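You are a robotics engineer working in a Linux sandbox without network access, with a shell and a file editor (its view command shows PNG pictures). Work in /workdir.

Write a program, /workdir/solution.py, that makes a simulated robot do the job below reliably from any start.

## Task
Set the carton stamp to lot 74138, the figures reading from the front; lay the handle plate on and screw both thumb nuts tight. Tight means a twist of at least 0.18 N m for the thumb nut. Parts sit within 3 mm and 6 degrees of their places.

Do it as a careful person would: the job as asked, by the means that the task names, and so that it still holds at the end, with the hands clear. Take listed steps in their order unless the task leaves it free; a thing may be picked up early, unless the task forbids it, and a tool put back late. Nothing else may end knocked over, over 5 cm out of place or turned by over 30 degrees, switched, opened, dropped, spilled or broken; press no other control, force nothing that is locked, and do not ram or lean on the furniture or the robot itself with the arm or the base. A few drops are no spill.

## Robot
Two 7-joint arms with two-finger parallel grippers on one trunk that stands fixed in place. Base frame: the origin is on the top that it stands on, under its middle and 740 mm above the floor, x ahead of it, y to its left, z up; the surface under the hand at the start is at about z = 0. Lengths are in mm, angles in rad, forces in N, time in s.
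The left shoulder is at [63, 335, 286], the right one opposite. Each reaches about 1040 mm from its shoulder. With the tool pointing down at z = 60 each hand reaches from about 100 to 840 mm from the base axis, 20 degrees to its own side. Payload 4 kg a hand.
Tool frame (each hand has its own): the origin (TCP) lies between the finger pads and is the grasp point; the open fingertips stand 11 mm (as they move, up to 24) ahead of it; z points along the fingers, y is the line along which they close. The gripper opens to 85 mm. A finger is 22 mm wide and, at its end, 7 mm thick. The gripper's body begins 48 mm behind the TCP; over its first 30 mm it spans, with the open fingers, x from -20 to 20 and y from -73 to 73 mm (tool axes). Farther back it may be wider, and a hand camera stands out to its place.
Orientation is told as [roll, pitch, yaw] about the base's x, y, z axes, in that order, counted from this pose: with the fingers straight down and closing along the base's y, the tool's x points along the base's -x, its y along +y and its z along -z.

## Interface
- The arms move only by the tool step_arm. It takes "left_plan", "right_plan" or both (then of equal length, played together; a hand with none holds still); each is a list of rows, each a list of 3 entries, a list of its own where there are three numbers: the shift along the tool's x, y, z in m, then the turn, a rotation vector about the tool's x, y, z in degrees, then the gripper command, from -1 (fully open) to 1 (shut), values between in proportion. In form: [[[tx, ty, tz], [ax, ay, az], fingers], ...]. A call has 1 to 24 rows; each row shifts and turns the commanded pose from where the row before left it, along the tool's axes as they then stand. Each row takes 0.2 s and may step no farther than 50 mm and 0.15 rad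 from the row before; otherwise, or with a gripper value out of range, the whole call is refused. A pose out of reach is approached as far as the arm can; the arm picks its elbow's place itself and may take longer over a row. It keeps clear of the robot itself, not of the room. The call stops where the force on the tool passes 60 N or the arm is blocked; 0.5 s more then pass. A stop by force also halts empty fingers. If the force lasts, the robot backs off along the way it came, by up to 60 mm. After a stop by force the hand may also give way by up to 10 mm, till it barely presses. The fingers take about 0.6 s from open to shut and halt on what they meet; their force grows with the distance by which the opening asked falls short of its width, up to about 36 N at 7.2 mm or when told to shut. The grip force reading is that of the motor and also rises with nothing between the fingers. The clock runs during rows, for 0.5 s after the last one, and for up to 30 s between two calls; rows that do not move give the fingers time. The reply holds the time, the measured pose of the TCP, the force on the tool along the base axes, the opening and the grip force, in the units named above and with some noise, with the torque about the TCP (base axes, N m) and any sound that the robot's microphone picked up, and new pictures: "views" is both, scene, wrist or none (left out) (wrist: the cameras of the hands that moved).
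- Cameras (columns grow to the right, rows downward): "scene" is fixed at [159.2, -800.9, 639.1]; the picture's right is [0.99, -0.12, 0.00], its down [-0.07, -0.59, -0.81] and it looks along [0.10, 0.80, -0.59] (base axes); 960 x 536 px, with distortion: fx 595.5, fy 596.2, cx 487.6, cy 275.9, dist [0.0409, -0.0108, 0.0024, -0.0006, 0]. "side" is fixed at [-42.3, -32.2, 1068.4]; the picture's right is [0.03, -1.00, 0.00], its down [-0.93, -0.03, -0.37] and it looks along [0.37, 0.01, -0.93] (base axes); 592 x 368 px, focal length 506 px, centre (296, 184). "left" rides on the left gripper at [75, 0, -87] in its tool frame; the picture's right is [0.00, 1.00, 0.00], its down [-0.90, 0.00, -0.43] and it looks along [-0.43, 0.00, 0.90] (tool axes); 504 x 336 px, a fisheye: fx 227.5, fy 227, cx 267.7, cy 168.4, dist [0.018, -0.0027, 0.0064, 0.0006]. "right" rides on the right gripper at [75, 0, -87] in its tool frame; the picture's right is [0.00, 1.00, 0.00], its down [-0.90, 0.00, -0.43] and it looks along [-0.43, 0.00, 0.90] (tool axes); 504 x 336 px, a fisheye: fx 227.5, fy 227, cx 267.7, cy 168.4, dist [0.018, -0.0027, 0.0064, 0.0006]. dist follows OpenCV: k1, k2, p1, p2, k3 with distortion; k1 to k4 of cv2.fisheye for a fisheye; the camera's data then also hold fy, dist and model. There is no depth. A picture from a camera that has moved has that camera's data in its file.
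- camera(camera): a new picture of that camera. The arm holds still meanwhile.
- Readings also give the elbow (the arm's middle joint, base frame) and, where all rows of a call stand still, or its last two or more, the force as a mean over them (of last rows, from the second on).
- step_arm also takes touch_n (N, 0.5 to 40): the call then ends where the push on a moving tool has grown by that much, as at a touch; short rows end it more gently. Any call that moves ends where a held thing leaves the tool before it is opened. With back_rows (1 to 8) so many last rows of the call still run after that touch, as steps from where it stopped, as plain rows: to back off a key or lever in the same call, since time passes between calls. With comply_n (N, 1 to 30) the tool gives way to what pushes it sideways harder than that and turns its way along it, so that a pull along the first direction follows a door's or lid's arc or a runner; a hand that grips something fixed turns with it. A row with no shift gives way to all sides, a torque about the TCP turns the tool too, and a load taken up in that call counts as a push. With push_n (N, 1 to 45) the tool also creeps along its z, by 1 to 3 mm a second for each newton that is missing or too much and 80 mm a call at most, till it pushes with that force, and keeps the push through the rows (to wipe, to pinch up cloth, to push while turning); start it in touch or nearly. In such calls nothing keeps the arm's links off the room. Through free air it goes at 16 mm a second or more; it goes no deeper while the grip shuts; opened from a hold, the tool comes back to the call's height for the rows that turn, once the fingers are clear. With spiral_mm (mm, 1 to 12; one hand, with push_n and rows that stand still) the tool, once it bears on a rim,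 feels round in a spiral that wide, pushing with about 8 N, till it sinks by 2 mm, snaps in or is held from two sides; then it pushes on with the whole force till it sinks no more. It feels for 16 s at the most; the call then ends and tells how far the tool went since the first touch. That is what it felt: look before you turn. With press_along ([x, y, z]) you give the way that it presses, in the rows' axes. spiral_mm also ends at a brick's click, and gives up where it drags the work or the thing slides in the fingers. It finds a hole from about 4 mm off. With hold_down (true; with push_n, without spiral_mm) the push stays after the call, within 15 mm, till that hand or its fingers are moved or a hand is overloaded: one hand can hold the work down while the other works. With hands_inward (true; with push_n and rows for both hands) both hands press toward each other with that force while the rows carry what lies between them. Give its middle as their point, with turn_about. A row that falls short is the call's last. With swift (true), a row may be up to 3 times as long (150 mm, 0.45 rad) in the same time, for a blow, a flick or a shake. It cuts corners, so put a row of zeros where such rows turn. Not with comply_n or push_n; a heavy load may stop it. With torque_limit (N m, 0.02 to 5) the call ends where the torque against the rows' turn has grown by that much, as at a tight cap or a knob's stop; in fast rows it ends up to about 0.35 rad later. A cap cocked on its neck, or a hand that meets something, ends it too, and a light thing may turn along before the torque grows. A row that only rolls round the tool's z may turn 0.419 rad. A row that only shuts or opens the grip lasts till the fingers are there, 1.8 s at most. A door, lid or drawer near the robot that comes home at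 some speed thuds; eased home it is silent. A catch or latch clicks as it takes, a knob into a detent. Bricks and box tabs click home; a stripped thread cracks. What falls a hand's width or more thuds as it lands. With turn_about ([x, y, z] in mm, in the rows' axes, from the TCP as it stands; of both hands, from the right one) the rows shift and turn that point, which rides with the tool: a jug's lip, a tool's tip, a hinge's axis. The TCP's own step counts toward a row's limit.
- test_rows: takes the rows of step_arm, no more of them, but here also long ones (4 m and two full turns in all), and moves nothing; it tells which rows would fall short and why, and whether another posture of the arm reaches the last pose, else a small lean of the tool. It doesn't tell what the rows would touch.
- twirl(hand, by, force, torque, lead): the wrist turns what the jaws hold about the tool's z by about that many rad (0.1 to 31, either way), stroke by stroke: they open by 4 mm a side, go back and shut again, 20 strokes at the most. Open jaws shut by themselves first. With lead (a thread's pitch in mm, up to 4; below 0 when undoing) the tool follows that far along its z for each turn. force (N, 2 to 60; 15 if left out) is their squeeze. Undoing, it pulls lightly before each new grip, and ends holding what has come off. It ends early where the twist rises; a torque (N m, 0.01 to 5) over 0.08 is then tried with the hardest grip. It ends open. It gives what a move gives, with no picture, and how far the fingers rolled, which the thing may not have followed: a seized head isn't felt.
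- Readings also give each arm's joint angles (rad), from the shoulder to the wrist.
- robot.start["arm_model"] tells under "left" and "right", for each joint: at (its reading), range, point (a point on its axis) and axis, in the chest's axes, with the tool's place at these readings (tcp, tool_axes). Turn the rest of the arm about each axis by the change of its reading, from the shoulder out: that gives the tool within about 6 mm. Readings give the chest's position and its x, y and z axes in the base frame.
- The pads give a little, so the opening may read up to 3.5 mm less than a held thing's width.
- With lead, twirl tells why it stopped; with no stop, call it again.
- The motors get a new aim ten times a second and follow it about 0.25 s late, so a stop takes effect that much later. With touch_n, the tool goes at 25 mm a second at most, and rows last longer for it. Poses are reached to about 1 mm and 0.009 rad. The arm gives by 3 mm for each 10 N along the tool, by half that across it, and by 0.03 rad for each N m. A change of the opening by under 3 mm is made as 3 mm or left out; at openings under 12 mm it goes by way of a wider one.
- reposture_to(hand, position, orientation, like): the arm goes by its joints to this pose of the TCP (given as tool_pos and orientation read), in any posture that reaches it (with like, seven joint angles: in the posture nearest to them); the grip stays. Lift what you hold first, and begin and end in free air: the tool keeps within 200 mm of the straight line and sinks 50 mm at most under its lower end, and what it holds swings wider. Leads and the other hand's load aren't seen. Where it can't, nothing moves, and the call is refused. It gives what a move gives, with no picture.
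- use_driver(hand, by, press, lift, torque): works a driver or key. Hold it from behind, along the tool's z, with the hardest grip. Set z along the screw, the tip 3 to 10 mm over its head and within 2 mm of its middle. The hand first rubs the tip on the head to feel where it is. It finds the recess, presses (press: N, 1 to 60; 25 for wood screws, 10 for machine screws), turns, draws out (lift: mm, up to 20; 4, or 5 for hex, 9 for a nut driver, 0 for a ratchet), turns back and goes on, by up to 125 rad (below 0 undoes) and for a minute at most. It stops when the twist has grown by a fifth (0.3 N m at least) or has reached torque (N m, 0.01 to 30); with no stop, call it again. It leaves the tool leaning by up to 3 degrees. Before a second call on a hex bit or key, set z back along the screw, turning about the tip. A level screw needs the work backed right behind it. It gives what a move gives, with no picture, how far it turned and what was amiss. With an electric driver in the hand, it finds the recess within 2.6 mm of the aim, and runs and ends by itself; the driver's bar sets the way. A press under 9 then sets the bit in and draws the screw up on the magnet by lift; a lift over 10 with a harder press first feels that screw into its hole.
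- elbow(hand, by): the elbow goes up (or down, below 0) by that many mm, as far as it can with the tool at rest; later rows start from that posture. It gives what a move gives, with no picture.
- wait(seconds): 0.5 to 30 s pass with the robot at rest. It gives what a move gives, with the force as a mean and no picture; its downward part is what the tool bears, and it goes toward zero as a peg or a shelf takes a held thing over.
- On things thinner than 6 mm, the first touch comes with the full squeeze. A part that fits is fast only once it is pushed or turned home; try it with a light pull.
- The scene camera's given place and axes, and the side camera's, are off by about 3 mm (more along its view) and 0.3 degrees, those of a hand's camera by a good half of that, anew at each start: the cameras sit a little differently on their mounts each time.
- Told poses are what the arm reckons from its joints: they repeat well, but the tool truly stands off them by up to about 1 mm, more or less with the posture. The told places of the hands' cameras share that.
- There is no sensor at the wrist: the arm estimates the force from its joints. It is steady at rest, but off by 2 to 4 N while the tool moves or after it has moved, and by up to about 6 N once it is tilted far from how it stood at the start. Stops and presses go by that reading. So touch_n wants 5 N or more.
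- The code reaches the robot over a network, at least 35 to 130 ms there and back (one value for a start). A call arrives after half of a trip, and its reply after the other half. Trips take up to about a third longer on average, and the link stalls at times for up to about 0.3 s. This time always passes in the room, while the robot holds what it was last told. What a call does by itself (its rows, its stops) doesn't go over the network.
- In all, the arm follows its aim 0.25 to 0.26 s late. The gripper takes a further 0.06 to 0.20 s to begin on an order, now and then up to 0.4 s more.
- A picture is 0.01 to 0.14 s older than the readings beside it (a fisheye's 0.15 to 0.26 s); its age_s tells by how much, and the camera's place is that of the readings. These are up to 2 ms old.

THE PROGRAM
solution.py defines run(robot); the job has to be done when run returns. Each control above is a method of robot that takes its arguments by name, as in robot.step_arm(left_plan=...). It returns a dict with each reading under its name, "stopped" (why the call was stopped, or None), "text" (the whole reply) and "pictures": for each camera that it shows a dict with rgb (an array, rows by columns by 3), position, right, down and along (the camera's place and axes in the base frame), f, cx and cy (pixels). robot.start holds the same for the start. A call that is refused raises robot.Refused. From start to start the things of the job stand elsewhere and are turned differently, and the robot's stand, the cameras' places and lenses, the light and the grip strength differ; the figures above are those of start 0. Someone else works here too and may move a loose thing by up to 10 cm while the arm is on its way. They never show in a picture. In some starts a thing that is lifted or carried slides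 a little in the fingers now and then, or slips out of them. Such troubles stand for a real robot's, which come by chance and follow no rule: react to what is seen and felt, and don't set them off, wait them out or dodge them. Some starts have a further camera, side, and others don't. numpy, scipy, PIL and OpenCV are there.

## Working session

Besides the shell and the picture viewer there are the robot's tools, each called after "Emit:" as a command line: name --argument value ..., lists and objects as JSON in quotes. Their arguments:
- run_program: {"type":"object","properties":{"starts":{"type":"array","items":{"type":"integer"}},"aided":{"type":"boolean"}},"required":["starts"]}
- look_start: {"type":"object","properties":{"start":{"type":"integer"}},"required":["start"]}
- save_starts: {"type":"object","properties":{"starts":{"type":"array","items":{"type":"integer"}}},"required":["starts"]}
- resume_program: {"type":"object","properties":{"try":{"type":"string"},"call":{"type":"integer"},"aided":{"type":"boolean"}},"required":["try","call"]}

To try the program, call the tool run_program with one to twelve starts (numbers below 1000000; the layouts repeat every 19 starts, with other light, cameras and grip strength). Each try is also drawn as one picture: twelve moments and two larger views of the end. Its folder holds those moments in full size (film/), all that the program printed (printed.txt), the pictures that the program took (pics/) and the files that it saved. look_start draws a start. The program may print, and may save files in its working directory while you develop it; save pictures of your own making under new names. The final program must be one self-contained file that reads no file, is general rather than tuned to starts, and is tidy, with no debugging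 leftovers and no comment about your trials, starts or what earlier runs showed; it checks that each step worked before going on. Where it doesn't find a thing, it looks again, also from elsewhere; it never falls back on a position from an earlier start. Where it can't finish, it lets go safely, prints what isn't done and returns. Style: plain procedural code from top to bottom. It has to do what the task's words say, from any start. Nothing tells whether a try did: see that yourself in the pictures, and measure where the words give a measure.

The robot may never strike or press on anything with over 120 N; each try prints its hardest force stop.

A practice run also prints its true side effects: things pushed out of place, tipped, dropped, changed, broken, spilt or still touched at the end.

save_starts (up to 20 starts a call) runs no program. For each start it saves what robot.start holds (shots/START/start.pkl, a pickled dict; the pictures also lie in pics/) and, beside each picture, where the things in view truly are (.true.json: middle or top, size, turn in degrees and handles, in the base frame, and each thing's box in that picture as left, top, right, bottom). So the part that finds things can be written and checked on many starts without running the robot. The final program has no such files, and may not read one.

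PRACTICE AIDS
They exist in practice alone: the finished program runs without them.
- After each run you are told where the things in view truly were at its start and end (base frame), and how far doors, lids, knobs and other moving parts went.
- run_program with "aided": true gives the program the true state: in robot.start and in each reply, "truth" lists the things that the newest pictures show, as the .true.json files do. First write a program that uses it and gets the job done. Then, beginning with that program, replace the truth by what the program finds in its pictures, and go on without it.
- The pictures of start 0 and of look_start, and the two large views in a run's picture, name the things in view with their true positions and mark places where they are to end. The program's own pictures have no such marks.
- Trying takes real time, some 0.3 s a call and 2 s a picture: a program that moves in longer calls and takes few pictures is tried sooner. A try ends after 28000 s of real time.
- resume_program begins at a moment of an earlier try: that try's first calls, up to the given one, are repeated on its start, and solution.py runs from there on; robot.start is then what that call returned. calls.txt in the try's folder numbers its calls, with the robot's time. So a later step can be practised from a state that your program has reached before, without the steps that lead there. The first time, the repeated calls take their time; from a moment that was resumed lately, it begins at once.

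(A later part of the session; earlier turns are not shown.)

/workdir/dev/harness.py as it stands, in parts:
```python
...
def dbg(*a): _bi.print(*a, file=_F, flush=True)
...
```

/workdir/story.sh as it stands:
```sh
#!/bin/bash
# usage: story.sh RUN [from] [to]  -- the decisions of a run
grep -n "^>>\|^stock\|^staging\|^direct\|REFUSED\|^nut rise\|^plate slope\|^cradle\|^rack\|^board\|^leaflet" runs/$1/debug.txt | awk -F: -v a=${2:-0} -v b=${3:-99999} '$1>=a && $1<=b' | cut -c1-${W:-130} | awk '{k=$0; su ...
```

```bash
cd /workdir && sed -n '731,812p' runs/017_start1/debug.txt | grep -v "wait r" | cut -c1-200
```

```text
staging type left 0.4 30 6 45.7 25.7 [480.  220.   19.4] 0.0 [0. 0.]
   [757] t=1072.2 step_arm l  p=[328.4, 20.4, 97.9] o=[-0.005, -0.002, -0.003] gap=46.0 g=0.0 F=[-1.6, -1.1, -1.0]
   [758] t=1074.4 step_arm l  p=[328.7, 21.3, 170.1] o=[-0.007, -0.003, -0.004] gap=46.0 g=0.1 F=[0.8, -1.9, -1.4]
   [759] t=1077.4 reposture_to l  p=[479.1, 220.2, 170.3] o=[-0.002, 0.0, 1.053] gap=46.0 g=0.2 F=[1.5, -2.4, -0.5] [ 0.29  0.44  0.05  1.77 -0.03  0.94  1.86]
   [761] t=1078.5 step_arm l  p=[478.3, 221.2, 100.9] o=[0.002, 0.0, 1.052] gap=46.0 g=0.0 F=[-0.2, -0.4, -0.3]
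    agree type [479.4  220.78  19.45] 0.0 [0.46 0.48]
   [764] t=1080.6 step_arm l  p=[479.4, 220.7, 89.6] o=[0.0, 0.0, 1.052] gap=46.0 g=0.0 F=[1.1, -1.3, -1.8]
   [765] t=1082.7 step_arm l {'touch_n': 10} p=[479.5, 220.4, 51.2] o=[0.0, 0.0, 1.061] gap=46.0 g=0.1 F=[0.0, -0.7, -0.9]
   [766] t=1084.4 step_arm l  p=[479.6, 220.4, 51.6] o=[-0.002, -0.002, 1.061] gap=26.0 g=39.2 F=[0.0, -0.8, -0.4]
   [767] t=1085.6 step_arm l  p=[479.0, 220.5, 101.3] o=[-0.002, 0.0, 1.061] gap=26.0 g=40.1 F=[-0.4, -0.3, -2.4]
  in hand type [-0.26 -0.02 -0.  ] [ 0.01  0.02 -0.  ] 0.41 0.41 [479.43 220.83  69.05]
   [771] t=1088.7 step_arm l  p=[478.6, 219.3, 76.6] o=[0.002, -0.002, 0.526] gap=26.0 g=39.6 F=[-0.4, -2.7, -0.6]
  in hand type [-0.06 -0.02  0.  ] [ 0.    0.11 -0.  ] 0.51 0.51 [479.29 219.5   45.05]
   [774] t=1090.8 step_arm l  p=[479.0, 219.0, 70.9] o=[0.0, -0.002, 0.527] gap=26.0 g=39.7 F=[-0.3, -2.6, 2.7]
   [775] t=1091.9 step_arm l {'touch_n': 6} p=[479.2, 219.2, 57.5] o=[0.002, -0.002, 0.527] gap=26.0 g=39.6 F=[1.1, -1.2, 0.2]
   [776] t=1093.6 step_arm l {'touch_n': 6} p=[479.4, 219.0, 51.7] o=[0.0, -0.002, 0.527] gap=26.0 g=39.8 F=[1.4, -3.2, 1.4]
   [777] t=1094.6 step_arm l  p=[479.4, 219.0, 50.5] o=[0.0, -0.002, 0.527] gap=39.6 g=0.0 F=[1.3, -3.2, 0.3]
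   [778] t=1095.7 step_arm l  p=[479.4, 219.6, 101.4] o=[0.0, -0.004, 0.527] gap=39.6 g=0.1 F=[-0.3, -2.4, -1.7]
   [779] t=1097.2 step_arm l  p=[478.7, 218.8, 100.6] o=[0.002, -0.002, 0.52] gap=85.1 g=0.1 F=[-1.2, -2.2, -2.4]
   [781] t=1098.3 step_arm l  p=[539.9, 173.9, 80.8] o=[0.005, 0.0, 0.52] gap=85.1 g=0.1 F=[0.2, -0.5, -0.8]
   [785] t=1101.3 step_arm l  p=[470.8, 293.5, 81.7] o=[0.0, -0.002, 0.522] gap=85.1 g=0.0 F=[0.2, -4.0, -3.1]
    agree type [480.13 219.23  19.38] 0.0 [0.38 0.32]
    agree type [480.13 219.23  19.38] 0.0 [0.38 0.36]
figure 3 [0.95 0.83 1.15]
direct type 8 left 3.1 45.7
   [788] t=1105.1 step_arm l  p=[470.7, 293.4, 81.6] o=[0.002, -0.002, 0.52] gap=46.0 g=0.2 F=[0.2, -3.7, -3.2]
   [790] t=1108.7 step_arm l  p=[300.6, -113.3, 148.6] o=[0.024, -0.058, 1.56] gap=46.0 g=0.1 F=[-2.3, -3.1, -0.4]
    agree type [ 299.04 -112.04   66.49] 4.9 [ 0.36 -0.3 ]
   [793] t=1111.5 step_arm l  p=[300.3, -113.8, 136.7] o=[0.031, -0.077, 1.569] gap=46.0 g=0.0 F=[-0.8, -1.2, 0.8]
   [794] t=1113.7 step_arm l {'touch_n': 10} p=[300.0, -115.4, 98.4] o=[0.042, -0.077, 1.569] gap=46.0 g=0.0 F=[1.3, -0.9, -0.4]
   [795] t=1114.8 step_arm l  p=[300.0, -115.4, 98.2] o=[0.042, -0.077, 1.569] gap=0.0 g=32.2 F=[1.2, -0.8, -0.3]
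>> the fingers did not close on the type
   [797] t=1117.6 step_arm l  p=[300.0, -115.4, 98.2] o=[0.042, -0.077, 1.569] gap=40.0 g=0.0 F=[1.4, -0.9, -0.4]
   [798] t=1118.8 step_arm l  p=[299.6, -114.9, 148.3] o=[0.04, -0.075, 1.569] gap=40.0 g=0.1 F=[0.3, -3.0, -2.5]
   [799] t=1120.1 step_arm l  p=[299.7, -115.0, 148.0] o=[0.04, -0.077, 1.569] gap=85.1 g=0.1 F=[0.4, -3.2, -2.4]
   [801] t=1121.0 step_arm l  p=[299.5, -117.8, 130.3] o=[0.003, 0.0, 1.571] gap=85.1 g=0.0 F=[2.0, -2.3, -0.7]
   [805] t=1125.1 step_arm l  p=[308.0, -37.5, 128.3] o=[0.005, 0.002, 2.618] gap=85.1 g=0.0 F=[-1.7, -3.7, -1.8]
    agree type [299.99 -92.77  62.33] 94.5 [ 0.19 -0.55]
    agree type [299.99 -92.77  62.33] 94.5 [0.3  0.44]
   [809] t=1131.8 step_arm l  p=[290.9, -37.4, 127.9] o=[-0.002, -0.002, 0.523] gap=85.1 g=0.1 F=[1.4, -1.4, -1.2]
    agree type [291.28 -88.13  57.73] 133.4 [ 0.19 -0.26]
    agree type [291.28 -88.13  57.73] 133.4 [ 0.11 -0.25]
    agree type [291.28 -88.13  57.73] 133.4 [0.22 0.22]
    agree type [305.52 -84.12  47.4 ] 0.0 [ 0.14 -0.41]
    agree type [305.52 -84.12  47.4 ] 0.0 [ 0.15 -0.2 ]
   [813] t=1138.5 step_arm l  p=[286.4, -136.1, 123.6] o=[0.004, -0.348, 1.047] gap=85.1 g=0.1 F=[-0.2, 0.5, -0.9]
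    agree type [285.   -86.77  61.15] 8.6 [0.27 0.68]
    agree type [285.   -86.77  61.15] 8.6 [ 0.18 -0.44]
    agree type [285.   -86.77  61.15] 8.6 [ 0.17 -0.65]
    agree type [288.08 -93.95  53.03] 53.4 [0.25 0.39]
    agree type [288.08 -93.95  53.03] 53.4 [ 0.32 -0.39]
   [817] t=1144.9 step_arm l  p=[172.1, -56.3, 210.2] o=[-0.002, 0.002, 1.049] gap=85.1 g=0.2 F=[-0.9, -3.4, -3.1]
   [821] t=1148.5 step_arm l  p=[410.8, -194.8, 210.4] o=[0.004, 0.0, 1.047] gap=85.1 g=0.1 F=[-0.6, -0.4, -3.9]
  near [201.83 -22.42  19.4 ] 0.9254779094406115
   [825] t=1156.8 step_arm l  p=[199.4, -26.8, 82.4] o=[-0.004, 0.0, 1.047] gap=85.1 g=0.0 F=[0.7, -2.3, -0.4]
   [829] t=1161.4 step_arm l  p=[247.6, 37.8, 81.5] o=[0.003, 0.0, 2.094] gap=85.1 g=0.1 F=[-0.1, -2.7, -0.3]
    agree type [200.79 -21.5   19.37] 180.0 [0.52 0.04]
    agree type [200.79 -21.5   19.37] 180.0 [0.33 0.23]
figure 0 [0. 0. 0.]
>> no hand can take the type where it lies
   [833] t=1167.4 step_arm l  p=[230.1, -28.0, 99.8] o=[0.002, 0.002, 1.571] gap=85.1 g=0.0 F=[-0.5, -1.8, -2.0]
   [837] t=1171.1 step_arm l  p=[367.4, -28.5, 99.6] o=[0.002, 0.002, 1.572] gap=85.1 g=0.1 F=[0.4, -1.6, -0.6]
    agree type [298.48 -49.93  26.51] 0.0 [0.27 0.68]
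    agree type [298.48 -49.93  26.51] 0.0 [0.29 0.76]
figure 4 [0.9  0.56 1.02]
```

```bash
cd /workdir && for s in 0 2 12 15 18; do echo "== $s"; W=150 ./story.sh 017_start$s | grep -v "stock\|cradle\|rack\|board\|leaflet" ; done
```

```text
== 0
139:direct type 4 left 0.6 45.7
173:direct type 8 left 0.4 45.7
208:staging type left 1.9 1.5 1 45.7 25.7 [220.   80.   19.4] 0.0 [30. 60.]
235:direct type 7 left 1.5 45.7
271:staging type left 6.6 2.9 3 35.2 15.2 [220.    80.    12.85] 90.0 [15.4 15. ]
298:staging type left 10.8 2.8 2 45.7 25.7 [220.   -20.     9.65] 90.0 [29.7 30. ]
325:staging type left 1.9 1.0 1 39.3 19.3 [220.   80.   19.4] 0.0 [30. 60.]
352:direct type 1 left 1.0 45.7
386:staging type left 3.8 2.5 1 45.7 25.7 [220.   -80.     9.65] 90.0 [0. 0.]
413:staging type left 3.4 1.5 1 45.7 25.7 [220.  100.   19.4] 0.0 [30. 60.]
440:direct type 3 left 1.4 45.7
474:direct plate None left 0.7 52.0
507:staging nut right 4.0 0.7 1 47.8 27.8 [ 220.  -100.     7.5] 0.0 [27.59 15.  ]
537:staging nut right 2.6 0.6 1 47.8 27.8 [220.    0.    7.5] 0.0 [16.8 30. ]
563:direct nut None right 1.0 47.8
596:nut rise 8.300500470335507
615:nut rise 2.3838856601927745
616:direct nut None right 0.6 47.8
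649:nut rise 2.3838856601927745
650:nut rise 8.159985853578078
670:nut rise 2.3838856601927745
671:nut rise 1.2331047445168792
672:nut rise 2.3838856601927745
673:nut rise 1.2331047445168792
726:plate slope -0.07172301976315812 [348.72 -21.    78.81]
728:>> The stamp is set to lot 74138, with both nuts tight.
== 2
118:direct type 7 right 0.4 45.7
152:direct type 4 right 0.5 45.7
186:direct type 3 right 0.5 45.7
220:staging type right 6.1 5.0 1 39.6 19.6 [ 420.   -260.      9.65] 90.0 [0. 0.]
232:>> the right hand did not get where it was sent (stopped in row 8 (right hand): the held thing left the tool; the commanded pose is now the measur
249:staging type left 12.1 6.4 5 39.6 19.6 [ 160.   -120.      9.65] 90.0 [60. 30.]
282:staging type left 4.2 0.6 1 33.7 25.7 [ 420.  -260.    19.4] 0.0 [30. 60.]
310:direct type 1 left 1.0 45.7
345:staging type left 6.9 4.7 3 45.7 25.7 [ 420.   -260.      9.65] 90.0 [14.91 15.  ]
372:staging type right 4.0 1.2 1 45.7 25.7 [ 420.  -260.    19.4] 0.0 [30. 60.]
402:direct type 8 right 1.1 45.7
436:staging plate right 3.9 1.9 1 52.0 32.0 [ 140. -160.   32.] 0.0 [30. 60.]
444:>> the fingers met something on their way down to the plate
455:staging plate right 4.3 1.4 1 52.0 32.0 [ 480. -260.   32.] 0.0 [27.18 60.  ]
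481:direct plate None right 1.5 52.0
514:staging nut right 2.4 0.6 1 47.8 27.8 [ 420.  -260.     7.5] 0.0 [42.39  0.  ]
540:direct nut None right 0.6 47.8
573:nut rise 7.873546551179672
592:nut rise 1.2619197137960825
593:>> no hand can take the nut where it lies
625:nut rise 1.2619197137960825
626:direct nut None right 1.8 47.8
660:nut rise 1.2619197137960825
661:nut rise 8.797146847614854
681:nut rise 1.2619197137960825
682:nut rise 1.0368429713955507
683:nut rise 1.2619197137960825
684:nut rise 1.0368429713955507
749:plate slope 0.1437079194887411 [248.47 -20.66  78.54]
753:>> The stamp is set to lot 74138, with both nuts tight.
== 12
99:staging type right 1.8 1.4 1 39.3 19.3 [ 400.  -260.    19.4] 0.0 [15. 15.]
126:direct type 4 right 1.3 45.7
160:direct type 8 right 0.6 45.7
194:direct type 1 right 1.1 45.7
229:staging type right 6.5 2.9 1 33.6 19.6 [ 400.   -260.      9.65] 90.0 [0.95 0.  ]
256:staging type left 11.1 2.0 3 58.8 38.8 [ 140.   -160.     12.85] 90.0 [30. 30.]
288:staging type right 3.2 0.4 1 45.7 25.7 [ 400.  -260.    19.4] 0.0 [30. 60.]
319:direct type 7 right 0.6 45.7
353:staging type right 2.0 0.8 1 39.3 19.3 [ 400.  -260.    19.4] 0.0 [30. 60.]
380:direct type 3 right 0.8 45.7
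414:staging plate right 1.6 0.6 1 52.0 32.0 [ 400. -260.   32.] 0.0 [30. 30.]
440:direct plate None right 0.5 52.0
473:staging nut right 2.9 0.8 1 47.8 27.8 [ 400.  -260.     7.5] 0.0 [33.83 15.  ]
500:direct nut None right 0.9 47.8
534:nut rise 7.343772499198153
553:nut rise 1.232873699637146
554:direct nut None right 0.9 47.8
596:nut rise 1.232873699637146
597:nut rise 7.576974905846285
617:nut rise 1.232873699637146
618:nut rise 0.5389482864318822
619:nut rise 1.232873699637146
620:nut rise 0.5389482864318822
680:plate slope 0.039258390856989296 [248.87 -19.72  77.67]
683:>> The stamp is set to lot 74138, with both nuts tight.
== 15
95:staging type right 2.5 1.7 1 45.7 25.7 [320.  280.   19.4] 0.0 [ 8.99 45.  ]
123:direct type 4 right 1.0 45.7
158:direct type 3 left 2.1 45.7
197:direct type 8 left 0.3 45.7
231:direct type 7 left 2.0 45.7
265:staging type left 6.0 30 6 45.7 25.7 [320.   280.     9.65] 90.0 [30. 30.]
292:staging type left 6.0 4.3 3 45.7 25.7 [320.   280.     9.65] 90.0 [14.29 15.  ]
319:staging type right 4.1 2.3 1 45.7 25.7 [320.  280.   19.4] 0.0 [30. 60.]
351:direct type 1 right 1.0 45.7
385:direct plate None right 1.2 52.0
418:staging nut right 4.0 0.6 1 47.8 27.8 [320.  280.    7.5] 0.0 [15. 15.]
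444:staging nut right 4.6 1.0 1 47.8 27.8 [ 420.  -420.     7.5] 0.0 [15. 15.]
471:direct nut None right 0.7 47.8
504:nut rise 7.816767351879676
523:nut rise 1.2986427157160136
524:staging nut right 2.3 2.6 3 47.8 27.8 [320.  280.    7.5] 0.0 [0. 0.]
550:nut rise 1.2986427157160136
551:direct nut None left 2.7 47.8
591:nut rise 1.2986427157160136
592:nut rise 8.384698088224297
611:nut rise 1.2986427157160136
612:nut rise 2.4933358401017713
613:nut rise 1.2986427157160136
614:nut rise 2.4933358401017713
683:plate slope 0.13075145686989245 [ 247.04 -170.03   78.57]
686:>> The stamp is set to lot 74138, with both nuts tight.
== 18
105:direct type 7 right 0.3 45.7
139:direct type 3 right 0.5 45.7
173:direct type 8 right 0.5 45.7
207:staging type left 9.4 3.4 2 39.6 19.6 [ 200.   -100.      9.65] 90.0 [30. 30.]
239:staging type right 8.1 3.2 1 45.7 25.7 [200.    20.     9.65] 90.0 [15. 15.]
271:staging type right 2.9 1.0 1 45.7 25.7 [ 200.  -100.    19.4] 0.0 [30. 60.]
301:direct type 4 right 1.2 45.7
335:staging type right 2.3 1.2 1 45.7 25.7 [ 200.  -100.    19.4] 0.0 [30. 60.]
343:>> the fingers did not close on the type
385:staging type right 7.0 4.0 1 45.7 25.7 [200.    20.     9.65] 90.0 [0. 0.]
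417:staging type right 3.5 2.3 1 39.7 25.7 [ 200.  -100.    19.4] 0.0 [30. 60.]
445:direct type 1 right 1.2 45.7
479:direct plate None right 1.1 52.0
512:staging nut right 3.7 0.5 1 47.8 27.8 [200.    0.    7.5] 0.0 [30. 30.]
538:direct nut None left 2.3 47.8
576:nut rise 7.790496500317445
595:nut rise 1.1000217433871313
596:direct nut None left 0.5 47.8
629:nut rise 1.1000217433871313
630:nut rise 6.964623019690819
656:nut rise 1.1000217433871313
657:nut rise 0.7804352433643089
658:nut rise 1.1000217433871313
659:nut rise 0.7804352433643089
747:plate slope -0.014994702204125522 [297.94 -68.55  77.74]
750:>> The stamp is set to lot 74138, with both nuts tight.
```

```bash
cd /workdir && sed -n '335,385p' runs/017_start18/debug.txt | grep -v "wait r" | cut -c1-200; echo; sed -n '436,456p' runs/017_start2/debug.txt | grep -v "wait r" | cut -c1-260; echo; sed -n '590,626p' runs/017_start2/debug.txt | grep -v "wait r" | cut -c1-200
```

```text
staging type right 2.3 1.2 1 45.7 25.7 [ 200.  -100.    19.4] 0.0 [30. 60.]
   [328] t=485.4 step_arm r  p=[237.1, -92.9, 87.4] o=[0.005, 0.004, 2.611] gap=45.4 g=0.0 F=[0.4, 0.2, 0.5]
   [330] t=488.9 step_arm r  p=[210.6, 37.7, 81.2] o=[0.005, -0.531, -2.114] gap=45.4 g=0.1 F=[0.1, -0.5, -0.8]
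    agree type [200.64  20.43   9.72] 90.0 [0.39 0.42]
   [333] t=491.3 step_arm r  p=[211.3, 37.2, 68.0] o=[0.005, -0.531, -2.117] gap=45.4 g=0.1 F=[0.4, -0.3, -0.8]
   [334] t=493.4 step_arm r {'touch_n': 10} p=[210.2, 37.0, 32.7] o=[0.0, -0.52, -2.108] gap=45.4 g=0.1 F=[0.0, -0.8, -0.6]
   [335] t=494.8 step_arm r  p=[209.7, 37.6, 32.6] o=[0.0, -0.522, -2.101] gap=0.0 g=30.0 F=[-0.4, -0.9, -1.0]
>> the fingers did not close on the type
   [337] t=497.6 step_arm r  p=[209.7, 37.6, 32.6] o=[0.0, -0.522, -2.101] gap=40.0 g=0.1 F=[-0.5, -0.9, -1.0]
   [338] t=499.0 step_arm r  p=[209.7, 37.9, 82.8] o=[0.0, -0.52, -2.101] gap=40.0 g=0.0 F=[-1.2, -1.3, -0.2]
   [339] t=500.7 step_arm r  p=[209.7, 37.9, 82.5] o=[0.0, -0.522, -2.101] gap=84.8 g=0.1 F=[-1.2, -1.2, 0.0]
   [341] t=502.3 step_arm r  p=[203.7, 26.1, 70.8] o=[0.007, -0.005, -2.096] gap=84.8 g=0.0 F=[0.3, -0.9, -0.2]
   [345] t=506.5 step_arm r  p=[171.4, -46.9, 70.4] o=[0.002, 0.002, 3.133] gap=84.8 g=0.0 F=[0.1, -0.5, -0.8]
    agree type [187.8    7.93  19.39] 0.0 [ 0.06 -0.72]
    agree type [187.8    7.93  19.39] 0.0 [ 0.09 -0.72]
   [348] t=511.3 step_arm r  p=[171.6, -46.0, 169.3] o=[0.009, 0.007, 3.134] gap=84.8 g=0.1 F=[-0.6, 0.5, -1.3]
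   [349] t=513.9 reposture_to r  p=[463.1, -54.5, 482.1] o=[-0.604, 0.229, 2.486] gap=84.8 g=0.0 F=[0.0, 0.0, -0.3] [ 0.76 -0.03  0.15  1.52  0.01  1.   -1.19]
   [350] t=516.6 reposture_to r  p=[443.6, -328.2, 859.0] o=[-1.264, 0.393, 1.697] gap=84.8 g=0.1 F=[-0.1, 0.9, -1.1] [ 0.02 -0.25  0.01  0.89  0.    1.21 -1.16]
   [351] t=519.0 reposture_to l  p=[478.6, 54.8, 487.3] o=[-0.635, -0.105, 0.851] gap=85.1 g=0.1 F=[-0.3, 0.7, 1.2] [ 0.5   0.01 -0.09  1.47  0.    1.02  1.75]
   [352] t=521.3 reposture_to l  p=[194.1, 20.3, 170.0] o=[0.002, -0.004, -0.003] gap=85.1 g=0.1 F=[1.2, -0.8, 0.7] [ 1.15  0.26 -0.02  2.06  0.01  0.83  1.97]
   [354] t=522.9 step_arm l  p=[194.9, 21.2, 72.0] o=[0.003, -0.002, -0.002] gap=85.1 g=0.0 F=[0.5, -1.2, 0.9]
    agree type [205.67  32.95  19.4 ] 0.0 [ 0.14 -0.65]
    agree type [205.67  32.95  19.4 ] 0.0 [ 0.01 -0.74]
    agree type [205.67  32.95  19.4 ] 0.0 [ 0.08 -0.75]
    agree type [217.61  32.47  19.4 ] 0.0 [ 0.14 -0.63]
    agree type [217.61  32.47  19.4 ] 0.0 [ 0.01 -0.73]
   [358] t=531.7 step_arm l  p=[187.6, -2.8, 66.2] o=[0.0, -0.355, 1.052] gap=85.1 g=0.0 F=[-0.3, 0.1, 0.7]
    agree type [217.61  33.3   19.4 ] 0.0 [ 0.13 -0.49]
    agree type [217.61  33.3   19.4 ] 0.0 [ 0.15 -0.63]
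    agree type [217.61  33.3   19.4 ] 0.0 [ 0.01 -0.73]
    agree type [220.38  32.51  16.92] 48.7 [ 0.04 -0.55]
    agree type [220.38  32.51  16.92] 48.7 [ 0.57 -0.57]
   [362] t=539.2 step_arm l  p=[156.6, -54.5, 212.7] o=[-0.004, 0.0, 1.049] gap=85.1 g=0.1 F=[0.0, -1.6, 0.3]
   [366] t=543.3 step_arm l  p=[328.1, 76.4, 210.5] o=[0.002, 0.003, 2.094] gap=85.1 g=0.0 F=[-1.3, -0.7, -0.6]
  near [150.26  95.18   9.64] 0.8979080837016467
   [370] t=552.1 step_arm l  p=[224.0, 86.9, 71.6] o=[0.001, -0.005, 1.049] gap=85.1 g=0.1 F=[-0.3, -0.6, 1.2]
   [374] t=556.3 step_arm l  p=[143.7, 95.2, 72.2] o=[-0.002, -0.004, -0.002] gap=85.1 g=0.1 F=[1.2, -0.7, -0.1]
    agree type [149.31  96.05   9.63] 90.0 [0.48 0.73]
    agree type [149.31  96.05   9.63] 90.0 [0.63 0.65]
figure 0 [0. 0. 0.]
staging type right 7.0 4.0 1 45.7 25.7 [200.    20.     9.65] 90.0 [0. 0.]

staging plate right 3.9 1.9 1 52.0 32.0 [ 140. -160.   32.] 0.0 [30. 60.]
   [430] t=594.4 step_arm r  p=[317.7, -31.4, 88.7] o=[0.0, 0.002, 1.57] gap=52.4 g=0.1 F=[1.4, -0.9, -0.2]
   [432] t=600.0 step_arm r  p=[240.1, -160.5, 135.4] o=[0.0, -0.503, -1.974] gap=52.4 g=0.0 F=[1.5, -1.5, -0.1]
   [433] t=602.0 step_arm r  p=[237.5, -166.5, 87.1] o=[0.002, -0.522, -1.854] gap=52.4 g=0.0 F=[0.7, -2.5, 1.2]
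    agree plate [ 229.74 -191.18   22.2 ] 87.1 [ 0.47 -0.04]
   [436] t=604.4 step_arm r  p=[237.5, -167.8, 74.8] o=[-0.005, -0.48, -1.852] gap=52.4 g=0.1 F=[1.5, -1.7, 0.5]
   [437] t=606.6 step_arm r {'touch_n': 10} p=[235.8, -168.7, 46.4] o=[-0.005, -0.47, -1.85] gap=52.0 g=0.0 F=[0.3, -1.1, 3.2] stopped in row 2 (right hand): the force on the tool changed by as much as was asked; the commanded pose now lies on the row's line, 
>> the fingers met something on their way down to the plate
   [439] t=609.0 step_arm r  p=[236.0, -168.7, 46.4] o=[-0.005, -0.47, -1.852] gap=52.4 g=0.0 F=[0.6, -1.5, 3.0]
   [440] t=610.3 step_arm r  p=[236.5, -169.0, 95.9] o=[-0.007, -0.468, -1.85] gap=52.4 g=0.1 F=[-0.1, -2.0, 0.1]
   [441] t=611.7 step_arm r  p=[236.5, -168.8, 95.9] o=[-0.007, -0.47, -1.85] gap=85.2 g=0.0 F=[0.0, -1.9, 0.1]
   [443] t=613.6 step_arm r  p=[252.3, -148.0, 137.7] o=[0.002, 0.002, -2.096] gap=85.2 g=0.1 F=[0.6, -0.4, 0.7]
   [447] t=617.6 step_arm r  p=[260.4, -271.3, 133.6] o=[-0.005, -0.352, 3.136] gap=85.2 g=0.0 F=[1.8, -1.0, 1.9]
    agree plate [ 229.51 -190.22   23.13] 87.2 [0.55 0.3 ]
    agree plate [ 229.51 -190.22   23.13] 87.2 [0.66 0.11]
staging plate right 4.3 1.4 1 52.0 32.0 [ 480. -260.   32.] 0.0 [27.18 60.  ]
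   [450] t=622.5 step_arm r  p=[260.3, -271.0, 133.5] o=[-0.003, -0.353, 3.14] gap=52.4 g=0.1 F=[1.7, -1.1, 1.6]

    agree nut [248.9   59.96  62.46] 0.0 [0.59 0.35]
    agree nut [248.9   59.96  62.46] 0.0 [0.59 0.25]
nut rise 1.2619197137960825
>> no hand can take the nut where it lies
   [594] t=928.6 step_arm r  p=[379.5, -150.3, 89.8] o=[-0.356, 0.0, -3.14] gap=85.2 g=0.0 F=[1.5, -0.1, 0.2]
   [598] t=935.7 step_arm r  p=[381.6, -179.5, 107.8] o=[0.353, -0.002, 0.524] gap=85.2 g=0.2 F=[0.2, -0.6, 1.2]
   [599] t=936.5 step_arm r  p=[380.6, -179.4, 81.2] o=[0.353, -0.002, 0.525] gap=85.2 g=0.2 F=[0.5, 0.1, 1.1]
    agree nut [ 421.35 -124.21   13.91] 90.0 [0.28 0.34]
    agree nut [ 421.35 -124.21   13.91] 90.0 [ 0.19 -0.02]
   [603] t=944.4 step_arm r  p=[370.8, -71.2, 160.4] o=[0.039, -0.001, -2.991] gap=85.2 g=0.1 F=[0.4, -2.4, 1.3]
   [604] t=946.0 step_arm r  p=[369.2, -55.6, 115.3] o=[-0.003, 0.002, -2.616] gap=85.2 g=0.0 F=[0.5, 0.0, 1.6]
    agree nut [ 421.35 -124.21   13.91] 90.0 [0.28 0.34]
    agree nut [ 421.35 -124.21   13.91] 90.0 [ 0.19 -0.02]
   [608] t=952.0 step_arm r  p=[471.9, -232.1, 77.8] o=[-0.358, 0.002, -2.616] gap=85.2 g=0.0 F=[0.3, 0.1, 0.3]
    agree nut [ 411.9  -123.11   13.9 ] 90.0 [ 0.25 -0.01]
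    agree nut [ 411.9  -123.11   13.9 ] 90.0 [0.22 0.13]
    agree nut [ 411.9  -123.11   13.9 ] 90.0 [0.21 0.01]
    agree nut [ 413.9  -126.11   16.13] 71.2 [ 0.27 -0.02]
    agree nut [ 413.9  -126.11   16.13] 71.2 [0.29 0.13]
   [612] t=957.7 step_arm r  p=[511.1, -234.5, 208.2] o=[-0.005, 0.003, -2.616] gap=85.2 g=0.0 F=[0.8, 0.4, 1.2]
   [616] t=964.1 step_arm r  p=[290.0, -138.1, 210.1] o=[0.002, -0.003, 1.571] gap=85.2 g=0.0 F=[0.4, -0.4, 0.5]
  near [ 281.48 -177.88    7.5 ] 1.31793379724488
   [620] t=973.6 step_arm r  p=[357.0, -187.1, 68.4] o=[0.003, -0.002, 1.047] gap=85.2 g=0.1 F=[0.7, -1.4, 1.2]
   [624] t=980.9 step_arm r  p=[331.1, -142.7, 109.1] o=[-0.002, 0.002, -2.293] gap=85.2 g=0.1 F=[1.2, -1.7, 1.8]
   [625] t=985.2 step_arm r  p=[311.0, -107.7, 69.1] o=[0.003, 0.002, 0.005] gap=85.2 g=0.0 F=[0.5, -1.3, 1.9]
    agree nut [ 281.32 -179.53   15.54] 0.0 [0.47 1.2 ]
    agree nut [ 281.32 -179.53   15.54] 0.0 [0.6  1.04]
nut rise 1.2619197137960825
direct nut None right 1.8 47.8
```

```bash
cd /workdir && cat moved.py; python moved.py runs/017_start18 2>&1 | tail -30; grep -h twirl runs/017_start18/debug.txt runs/017_start0/debug.txt | cut -c1-420
```

```text
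import pickle,numpy as np,sys
L=pickle.load(open(f'/workdir/runs/{sys.argv[1]}/log.pkl','rb'))['log']
last={}
for i,e in enumerate(L):
    for t in e['truth'] or []:
        if 'yaw' in t and (len(sys.argv)<3 or any(w in t['name'] for w in sys.argv[2:])):
            k=t['name']; c=np.array(t['centre'])
            if k!='thumb nut' and 'soap' not in k and k in last and np.linalg.norm(c-last[k])>3: print(i,e['call'],e['time'],k,last[k],c,t['yaw'])
            last[k]=c
Traceback (most recent call last):
  File "/workdir/moved.py", line 2, in <module>
    L=pickle.load(open(f'/workdir/runs/{sys.argv[1]}/log.pkl','rb'))['log']
                  ~~~~^^^^^^^^^^^^^^^^^^^^^^^^^^^^^^^^^^^^^^^^^^^^^
FileNotFoundError: [Errno 2] No such file or directory: '/workdir/runs/runs/017_start18/log.pkl'
   [578] t=878.5 twirl l {'by': 17.718582566246432, 'torque': 0.3, 'lead': np.float64(1.25)} p=[297.1, 10.8, 86.4] o=[-0.004, 0.005, -1.674] gap=38.7 g=0.1 F=[-0.5, -0.6, 0.5] fingers rolled: 16.581 strokes: 6 [ 0.22  0.89 -1.16  1.95  0.98  1.03  2.96]
   [580] t=951.2 twirl l {'by': 17.718582566246432, 'torque': 0.3, 'lead': np.float64(1.25)} p=[297.5, 10.9, 82.3] o=[0.003, -0.007, -1.672] gap=38.7 g=0.1 F=[-0.6, -0.4, 0.1] fingers rolled: 15.708 strokes: 6 [ 0.21  0.91 -1.18  1.97  1.02  1.02  2.93]
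   [631] t=1071.0 twirl l {'by': 17.718582566246432, 'torque': 0.3, 'lead': np.float64(1.25)} p=[297.9, -148.6, 86.7] o=[-0.021, -0.002, -1.401] gap=40.0 g=0.0 F=[-0.6, -0.9, 0.6] fingers rolled: 15.533 strokes: 6 [ 0.6   1.   -1.    1.46  0.86  1.15  2.81]
   [633] t=1144.8 twirl l {'by': 17.718582566246432, 'torque': 0.3, 'lead': np.float64(1.25)} p=[297.4, -149.6, 83.3] o=[-0.017, -0.002, -1.405] gap=38.7 g=0.2 F=[-0.9, -0.2, 0.9] fingers rolled: 15.708 strokes: 6 [ 0.6   1.01 -1.    1.46  0.87  1.15  2.81]
   [656] t=1214.8 twirl l {'by': 18.0, 'torque': 0.3, 'lead': np.float64(1.25)} p=[297.7, 10.0, 81.3] o=[-0.013, 0.008, 1.476] gap=40.0 g=0.1 F=[0.1, -1.1, 0.5] fingers rolled: 7.208 strokes: 5 stopped: the twist at the wrist rose to the torque asked for [ 0.66  0.57 -0.38  1.99  0.36  0.63  0.39]
   [683] t=1279.9 twirl l {'by': 18.0, 'torque': 0.3, 'lead': np.float64(1.25)} p=[297.3, -149.3, 80.3] o=[0.003, -0.007, 0.865] gap=40.0 g=0.0 F=[-1.1, -1.3, 0.9] fingers rolled: 5.114 strokes: 4 stopped: the twist at the wrist rose to the torque asked for [ 0.8   0.85 -0.56  1.47  0.51  0.97  0.78]
   [702] t=1314.3 twirl l {'by': 18.0, 'torque': 0.3, 'lead': np.float64(1.25)} p=[297.6, 10.5, 80.6] o=[0.002, 0.005, 0.501] gap=41.3 g=0.2 F=[-0.5, -0.8, 0.5] fingers rolled: 0.017 strokes: 2 stopped: the twist at the wrist rose to the torque asked for [ 0.48  0.65 -0.65  1.97  0.58  0.72  1.17]
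   [607] t=843.4 twirl r {'by': 17.718582566246432, 'torque': 0.3, 'lead': np.float64(1.25)} p=[348.5, 59.6, 87.0] o=[-0.007, -0.012, 1.131] gap=39.2 g=0.0 F=[-1.5, 0.8, 1.2] fingers rolled: 17.715 strokes: 6 [ 1.32  0.72  0.62  1.71 -0.53  0.87 -2.49]
   [609] t=904.8 twirl r {'by': 17.718582566246432, 'torque': 0.3, 'lead': np.float64(1.25)} p=[348.2, 59.6, 83.5] o=[0.0, -0.021, 0.424] gap=38.9 g=0.1 F=[-1.0, -0.5, -0.1] fingers rolled: 13.265 strokes: 5 [ 1.44  0.79  0.82  1.72 -0.69  0.93 -3.06]
   [660] t=1020.1 twirl r {'by': 17.718582566246432, 'torque': 0.3, 'lead': np.float64(1.25)} p=[347.8, -100.8, 87.0] o=[0.005, -0.008, -0.099] gap=41.6 g=0.1 F=[0.9, -0.6, 0.2] fingers rolled: 16.057 strokes: 6 [ 1.39  0.68  1.05  2.11 -0.83  0.83 -3.07]
   [662] t=1092.6 twirl r {'by': 17.718582566246432, 'torque': 0.3, 'lead': np.float64(1.25)} p=[346.9, -100.0, 82.2] o=[-0.012, -0.005, -0.11] gap=41.3 g=0.0 F=[1.3, -1.6, 0.9] fingers rolled: 15.708 strokes: 6 [ 1.41  0.72  1.08  2.1  -0.85  0.86 -3.07]
   [682] t=1159.0 twirl r {'by': 18.0, 'torque': 0.3, 'lead': np.float64(1.25)} p=[348.3, 59.8, 82.0] o=[0.003, -0.007, 2.972] gap=40.8 g=0.2 F=[-0.8, -0.3, -1.0] fingers rolled: 7.941 strokes: 5 stopped: the twist at the wrist rose to the torque asked for [ 1.12  0.69  0.29  1.69 -0.26  0.81 -0.87]
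   [701] t=1219.5 twirl r {'by': 18.0, 'torque': 0.3, 'lead': np.float64(1.25)} p=[347.0, -100.1, 81.3] o=[0.0, -0.007, 1.138] gap=42.1 g=0.1 F=[-0.9, 1.1, -1.6] fingers rolled: 4.643 strokes: 6 stopped: the twist at the wrist rose to the torque asked for [ 1.19  0.57  0.73  2.11 -0.62  0.68 -2.05]
   [720] t=1250.2 twirl r {'by': 18.0, 'torque': 0.3, 'lead': np.float64(1.25)} p=[348.6, 59.7, 81.6] o=[0.0, 0.0, 1.384] gap=41.3 g=0.1 F=[0.5, 0.1, -0.6] fingers rolled: 0.035 strokes: 2 stopped: the twist at the wrist rose to the torque asked for [ 1.35  0.76  0.68  1.7  -0.59  0.9  -2.19]
```

```bash
cd /workdir && cp -r dev dev_old6 && cat /tmp/r2.py; for m in black yapf autopep8 pycodestyle ruff; do python -c "import $m" 2>/dev/null && echo have $m; done; for n in 120 130 140; do echo -n "$n: "; cat dev/p[0-9]*.py | grep -v "^ *dbg(" | awk -v n=$n 'length>n' | wc -l; done; grep -c "dbg(" dev/p[0-9]*.py; cat dev/mock.py; cat mockall.sh
```

```text
def _run(robot):
    _resume(robot, '013_start9', 571)
    for nut in things_of('nut'):
        examine(nut)
        choice = plan(nut, nut["frame"] @ pose(about(Z, np.arange(24) * np.pi / 12)), np.zeros(24), True)
        hand = choice['hand']; reach_round(nut, choice); fingers(hand, 0)
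        r = robot.wait(seconds=2); dbg('TORQUE0', r[hand + '_ft_torque'])
        for sign, n in ((1, 4), (-1, 14)):
            for _ in range(n):
                r = robot.step_arm(**{hand + '_plan': [[[0, 0, 0], [0, 0, 0.5 * sign], 1]] * 2 + [[[0, 0, 0], [0, 0, 0], 1]] * 3})
                dbg('TORQUE', sign, r[hand + '_orientation'][2], r[hand + '_ft_torque'], [t['yaw'] for t in r.get('truth', []) if 'nut' in t['name']])
        note(hand, r); release(hand)
120: 89
130: 41
140: 15
dev/p1_motion.py:0
dev/p2_camera.py:0
dev/p3_shapes.py:0
dev/p4_things.py:2
dev/p5_seek.py:3
dev/p6_handle.py:2
dev/p7_job.py:6
"""kinematic mock of the robot with true perception: tests planning and job logic only"""
import sys,time,copy,traceback; sys.path.insert(0,'/workdir/dev')
from off import *
from scipy.spatial.transform import Rotation
WORLDS={}
for i in (0,1,2): WORLDS.update(pickle.load(open(f'/workdir/dev/worlds{i}.pkl','rb')))
class Refused(Exception): pass
class Mock:
    Refused=Refused
    def __init__(s,m,W,things):
        s.m=m; s.W=W; s.start=dict(W['start']); s.start['pictures']={h:None for h in m.HANDS}
        s.q={h:np.array(s.start[h+'_joint angles']) for h in m.HANDS}; s.gap={h:85.3 for h in m.HANDS}; s.t=0; s.things=things; s.held={}; s.n=dict(swing=0,snap=0,step=0); s.min=99; s.notes=[]
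    def tool(s,h): return s.m.forward(h,s.q[h])[0][0]
    def reply(s,stopped=None,text=''):
        r=dict(stopped=stopped,text=text,time=s.t,pictures={h:None for h in s.m.HANDS})
        for h in s.m.HANDS:
            T=s.tool(h); r[h+'_tool_pos']=T[:3,3].tolist(); r[h+'_orientation']=Rotation.from_matrix(T[:3,:3]@s.m.DOWN).as_euler('xyz').tolist()
            r[h+'_joint angles']=s.q[h].tolist(); r[h+'_finger_gap']=s.gap[h]; r[h+'_contact_force']=[0,0,0]
        return r
    def walk(s,h,rows,do):
        m=s.m; q=s.q[h].copy(); T=s.tool(h); lo,hi=m.state[h]['arm']['range'].T
        for sh,tu,g in rows:
            if do and (np.linalg.norm(sh)>0.0501 or np.linalg.norm(tu)>np.degrees(0.15)): raise Refused('row')
            G=T@m.pose(m.rot(np.radians(tu)),np.array(sh)*1000)
            for P in m.glide(T,G,1+int(np.linalg.norm(sh)/0.05+np.linalg.norm(tu)/8)): q=np.clip(m.converge(h,q[None],P[None],4)[0],lo,hi)
            T=G; d,a=m.apart(m.forward(h,q)[0][0],T)
            if d>2 or a>0.02:
                if do: s.q[h]=q; s.notes.append('SHORT')
                return False
            if do:
                was=s.tool(h); s.q[h]=q; s.t+=0.2; s.grip(h,g)
                if s.gap[h]<2:
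                    tip=m.spot(s.tool(h),(0,0,24.7)); old=m.spot(was,(0,0,24.7))
                    near=[t for t in s.things if min(m.box_distance(tip,*b) for b in m.thing_boxes(t))<0.7]
                    if near and min(m.box_distance(old,*b) for b in m.thing_boxes(near[0]))>=0.7: s.touched=True; return False
                    if near: near[0]['frame'][:2,3]+=(tip-old)[:2]; s.notes.append('slid'); continue
                s.check(h)
        return True
    def check(s,h):
        m=s.m; T=s.tool(h)
        if h in s.held: s.held[h][0]['frame']=T@s.held[h][1]
        B=s.W['world']['tall']+s.W['world']['low']+m.stand_boxes()+m.arm_boxes(m.OTHER[h],s.q[m.OTHER[h]])+[b for t in s.things if not(h in s.held and t is s.held[h][0]) and not t.get('done') for b in m.thing_boxes(t)]
        c=m.hand_clearance(T[None],s.gap[h],B)[0]
        if c<-0.5: s.notes.append(f'HIT{c:.1f}@{T[:3,3].round()}')
    def grip(s,h,g):
        m=s.m; want=42.5*(1-g); T=s.tool(h)
        if h in s.held:
            if want>s.gap[h]+1:
                t=s.held.pop(h)[0]; s.gap[h]=want; p=m.carry(m.inverse(s.W['world']['holder']),t['frame'][None,:3,3])[0]
                if abs(p[0])<85 and abs(p[1])<3:
                    t['frame'][2,3]=dict(type=26.5,plate=78,nut=68.7)[t['kind']]; t['done']=True
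            return
        if want<s.gap[h]:
            for t in s.things:
                if np.linalg.norm(t['frame'][:3,3]-T[:3,3])>70: continue
                P=m.carry(m.inverse(T)@t['frame'],np.vstack([m.SHAPES[t['kind']]['edges'][:,:3],m.SHAPES[t['kind']]['patches'][:,:3]]))
                P=P[(np.abs(P[:,0])<11)&(P[:,2]<m.fingertip(25))&(P[:,2]>-15)&(np.abs(P[:,1])<s.gap[h]/2+1)]
                if len(P)>3:
                    w=np.ptp(P[:,1])
                    if want<w: s.gap[h]=w; s.held[h]=(t,m.inverse(T)@t['frame']); return
        s.gap[h]=want
    def step_arm(s,left_plan=None,right_plan=None,**o):
        h='left' if left_plan else 'right'; s.n['step']+=1; s.t+=0.6
        assert len(left_plan or right_plan)<=24
        return s.reply(None if s.walk(h,left_plan or right_plan,True) else 'short')
    def test_rows(s,left_plan=None,right_plan=None):
        h='left' if left_plan else 'right'
        return s.reply(text='ok' if s.walk(h,left_plan or right_plan,False) else 'fall short')
    def reposture_to(s,hand,position,orientation,like):
        s.t+=1+np.abs(s.q[hand]-like).max()/0.4; s.n['swing']+=1
        for q in np.linspace(s.q[hand],like,20): s.q[hand]=q; s.check(hand)
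        return s.reply()
    def wait(s,seconds): s.t+=seconds; return s.reply()
    def camera(s,camera): s.n['snap']+=1; return s.reply()
    def twirl(s,hand,by,**k):
        t=min([t for t in s.things if t['kind']=='nut'],key=lambda t:np.linalg.norm(t['frame'][:3,3]-s.tool(hand)[:3,3]))
        a=min(by,(t['frame'][2,3]-61.2)/1.25*2*np.pi); t['frame'][2,3]-=a*1.25/2/np.pi; s.t+=10+4*abs(a); s.gap[hand]=39
        return dict(s.reply(stopped='the twist at the wrist rose to the torque asked for' if a<by else None),**{'fingers rolled':a})
def rig(m,W,things,verbose):
    R=Mock(m,W,things); m.dbg=(lambda *a:print('  ',*a)) if verbose else (lambda *a:None); m.print=lambda *a:(R.notes.append(' '.join(map(str,a))),m.dbg('>>',*a))
    m.view_of=lambda hand,p,tool,gap:dict(hand=hand,tool=tool,gap=gap,camera=tool@m.NOMINAL_MOUNT)
    m.painted=lambda v:v; m.table_colour=lambda p:0; m.calibrate=lambda *a:None
    m.map_furniture=lambda v:m.world.update(copy.deepcopy(W['world']))
    def near(kind,p): return min([t for t in things if t['kind']==kind],key=lambda t:np.linalg.norm(m.middle(t)-p))
    m.sightings=lambda kind,views,count,near=None:[dict(kind=kind,frame=t['frame'].copy(),score=1,views=[],figure=None,tries=0) for t in things if t['kind']==kind and not m.is_taken(m.middle(t))][:count]
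    m.locate=lambda kind,p,views,but=(),g=():(near(kind,p)['frame'].copy(),.6)
    m.refit=lambda kind,g,views,but=():(near(kind,m.middle(dict(kind=kind,frame=g[0])))['frame'].copy() if kind!='nut' else m.pose(g[0][:3,:3],near(kind,g[0][:3,3])['frame'][:3,3]),.6)
    m.bears_out=lambda v,t,F,least:np.linalg.norm(m.middle(near(t['kind'],m.middle(t)))-m.middle(t))<9
    def showing(views,p,but=()):
        o=[]
        for v in views:
            l=m.spot(m.inverse(v['camera']),p)
            if abs(l[0])<1.2*l[2] and -.75*l[2]<l[1]<.35*l[2]: o.append(v)
        return o
    m.showing=showing; m.shows_well=lambda v,p,kind,but=():np.linalg.norm(v['camera'][:3,3]-p)<m.LOOK_DISTANCE[kind]+65 and bool(showing([v],p))
    m.read_figure=lambda F,v:(near('type',F[:3,3])['figure'] if m.lean(F)<.9 else None,F)
    def align(shape,F,views,*a,**k):
        h=views[0]['hand']
        return (R.held[h][0]['frame'].copy() if h in R.held and shape is m.SHAPES[R.held[h][0]['kind']] else F.copy()),.6
    m.align=align
    return R
def shuffle(m,W,things,rng):
    """move some things to random free places"""
    for t in things:
        if rng.random()<0.75 and (t['kind']!='type' or t['figure'] in m.LOT):
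            for _ in range(60):
                F=t['frame'].copy(); F[:2,3]+=rng.uniform(-75,75,2)
                turn=m.levelled(F)[:3,:3] if t['kind']!='type' else m.about([m.X,m.Y][rng.integers(2)],rng.choice([0,1,1,2,3])*np.pi/2)
                if t['kind']=='nut': turn=np.eye(3)
                F[:3,:3]=m.about(m.Z,rng.uniform(0,7))@turn; F[2,3]-=m.lowest(m.SHAPES[t['kind']],F)
                B=W['world']['tall']+W['world']['low']+m.stand_boxes()+[m.box(np.eye(4),(60,y,50),(110,110,100)) for y in(330,-330)]+[b for u in things if u is not t for b in m.thing_boxes(u)]
                P=m.carry(F,m.SHAPES[t['kind']]['edges'][:,:3])
                if min(m.box_distance(P,*b).min() for b in B)>2 and F[0,3]>120 and min(np.hypot(F[0,3]-60,abs(F[1,3])-330),999)>105: t['frame']=F; break
if __name__=='__main__':
    verbose='-v' in sys.argv
    for a in [a for a in sys.argv[1:] if a[0]!='-']:
        s,seed=(list(map(int,a.split(':')))+[0])[:2]
        m=source(); W=WORLDS[s]; things=copy.deepcopy(W['things'])
        if seed: shuffle(m,W,things,np.random.default_rng(seed*100+s))
        R=rig(m,W,things,verbose); t0=time.time()
        try: m.run(R); res='ran'
        except m.Trouble as e: res='TROUBLE '+str(e)
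        except Exception: res=traceback.format_exc()
        import collections
        print(a,res,'done',sum(bool(t.get('done')) for t in things),f'sim{R.t:.0f} cpu{time.time()-t0:.0f} sw{R.n["swing"]}',' | '.join(f'{k[:46]}'+f' x{n}'*(n>1) for k,n in list(collections.Counter(R.notes).items())[-6:] if 'stamp is set' not in k),flush=True)
#!/bin/bash
# usage: mockall.sh list...
cd /workdir; export OMP_NUM_THREADS=1
printf '%s\n' "$@" | xargs -P2 -n1 python dev/mock.py 2>&1 | cut -c1-330
```

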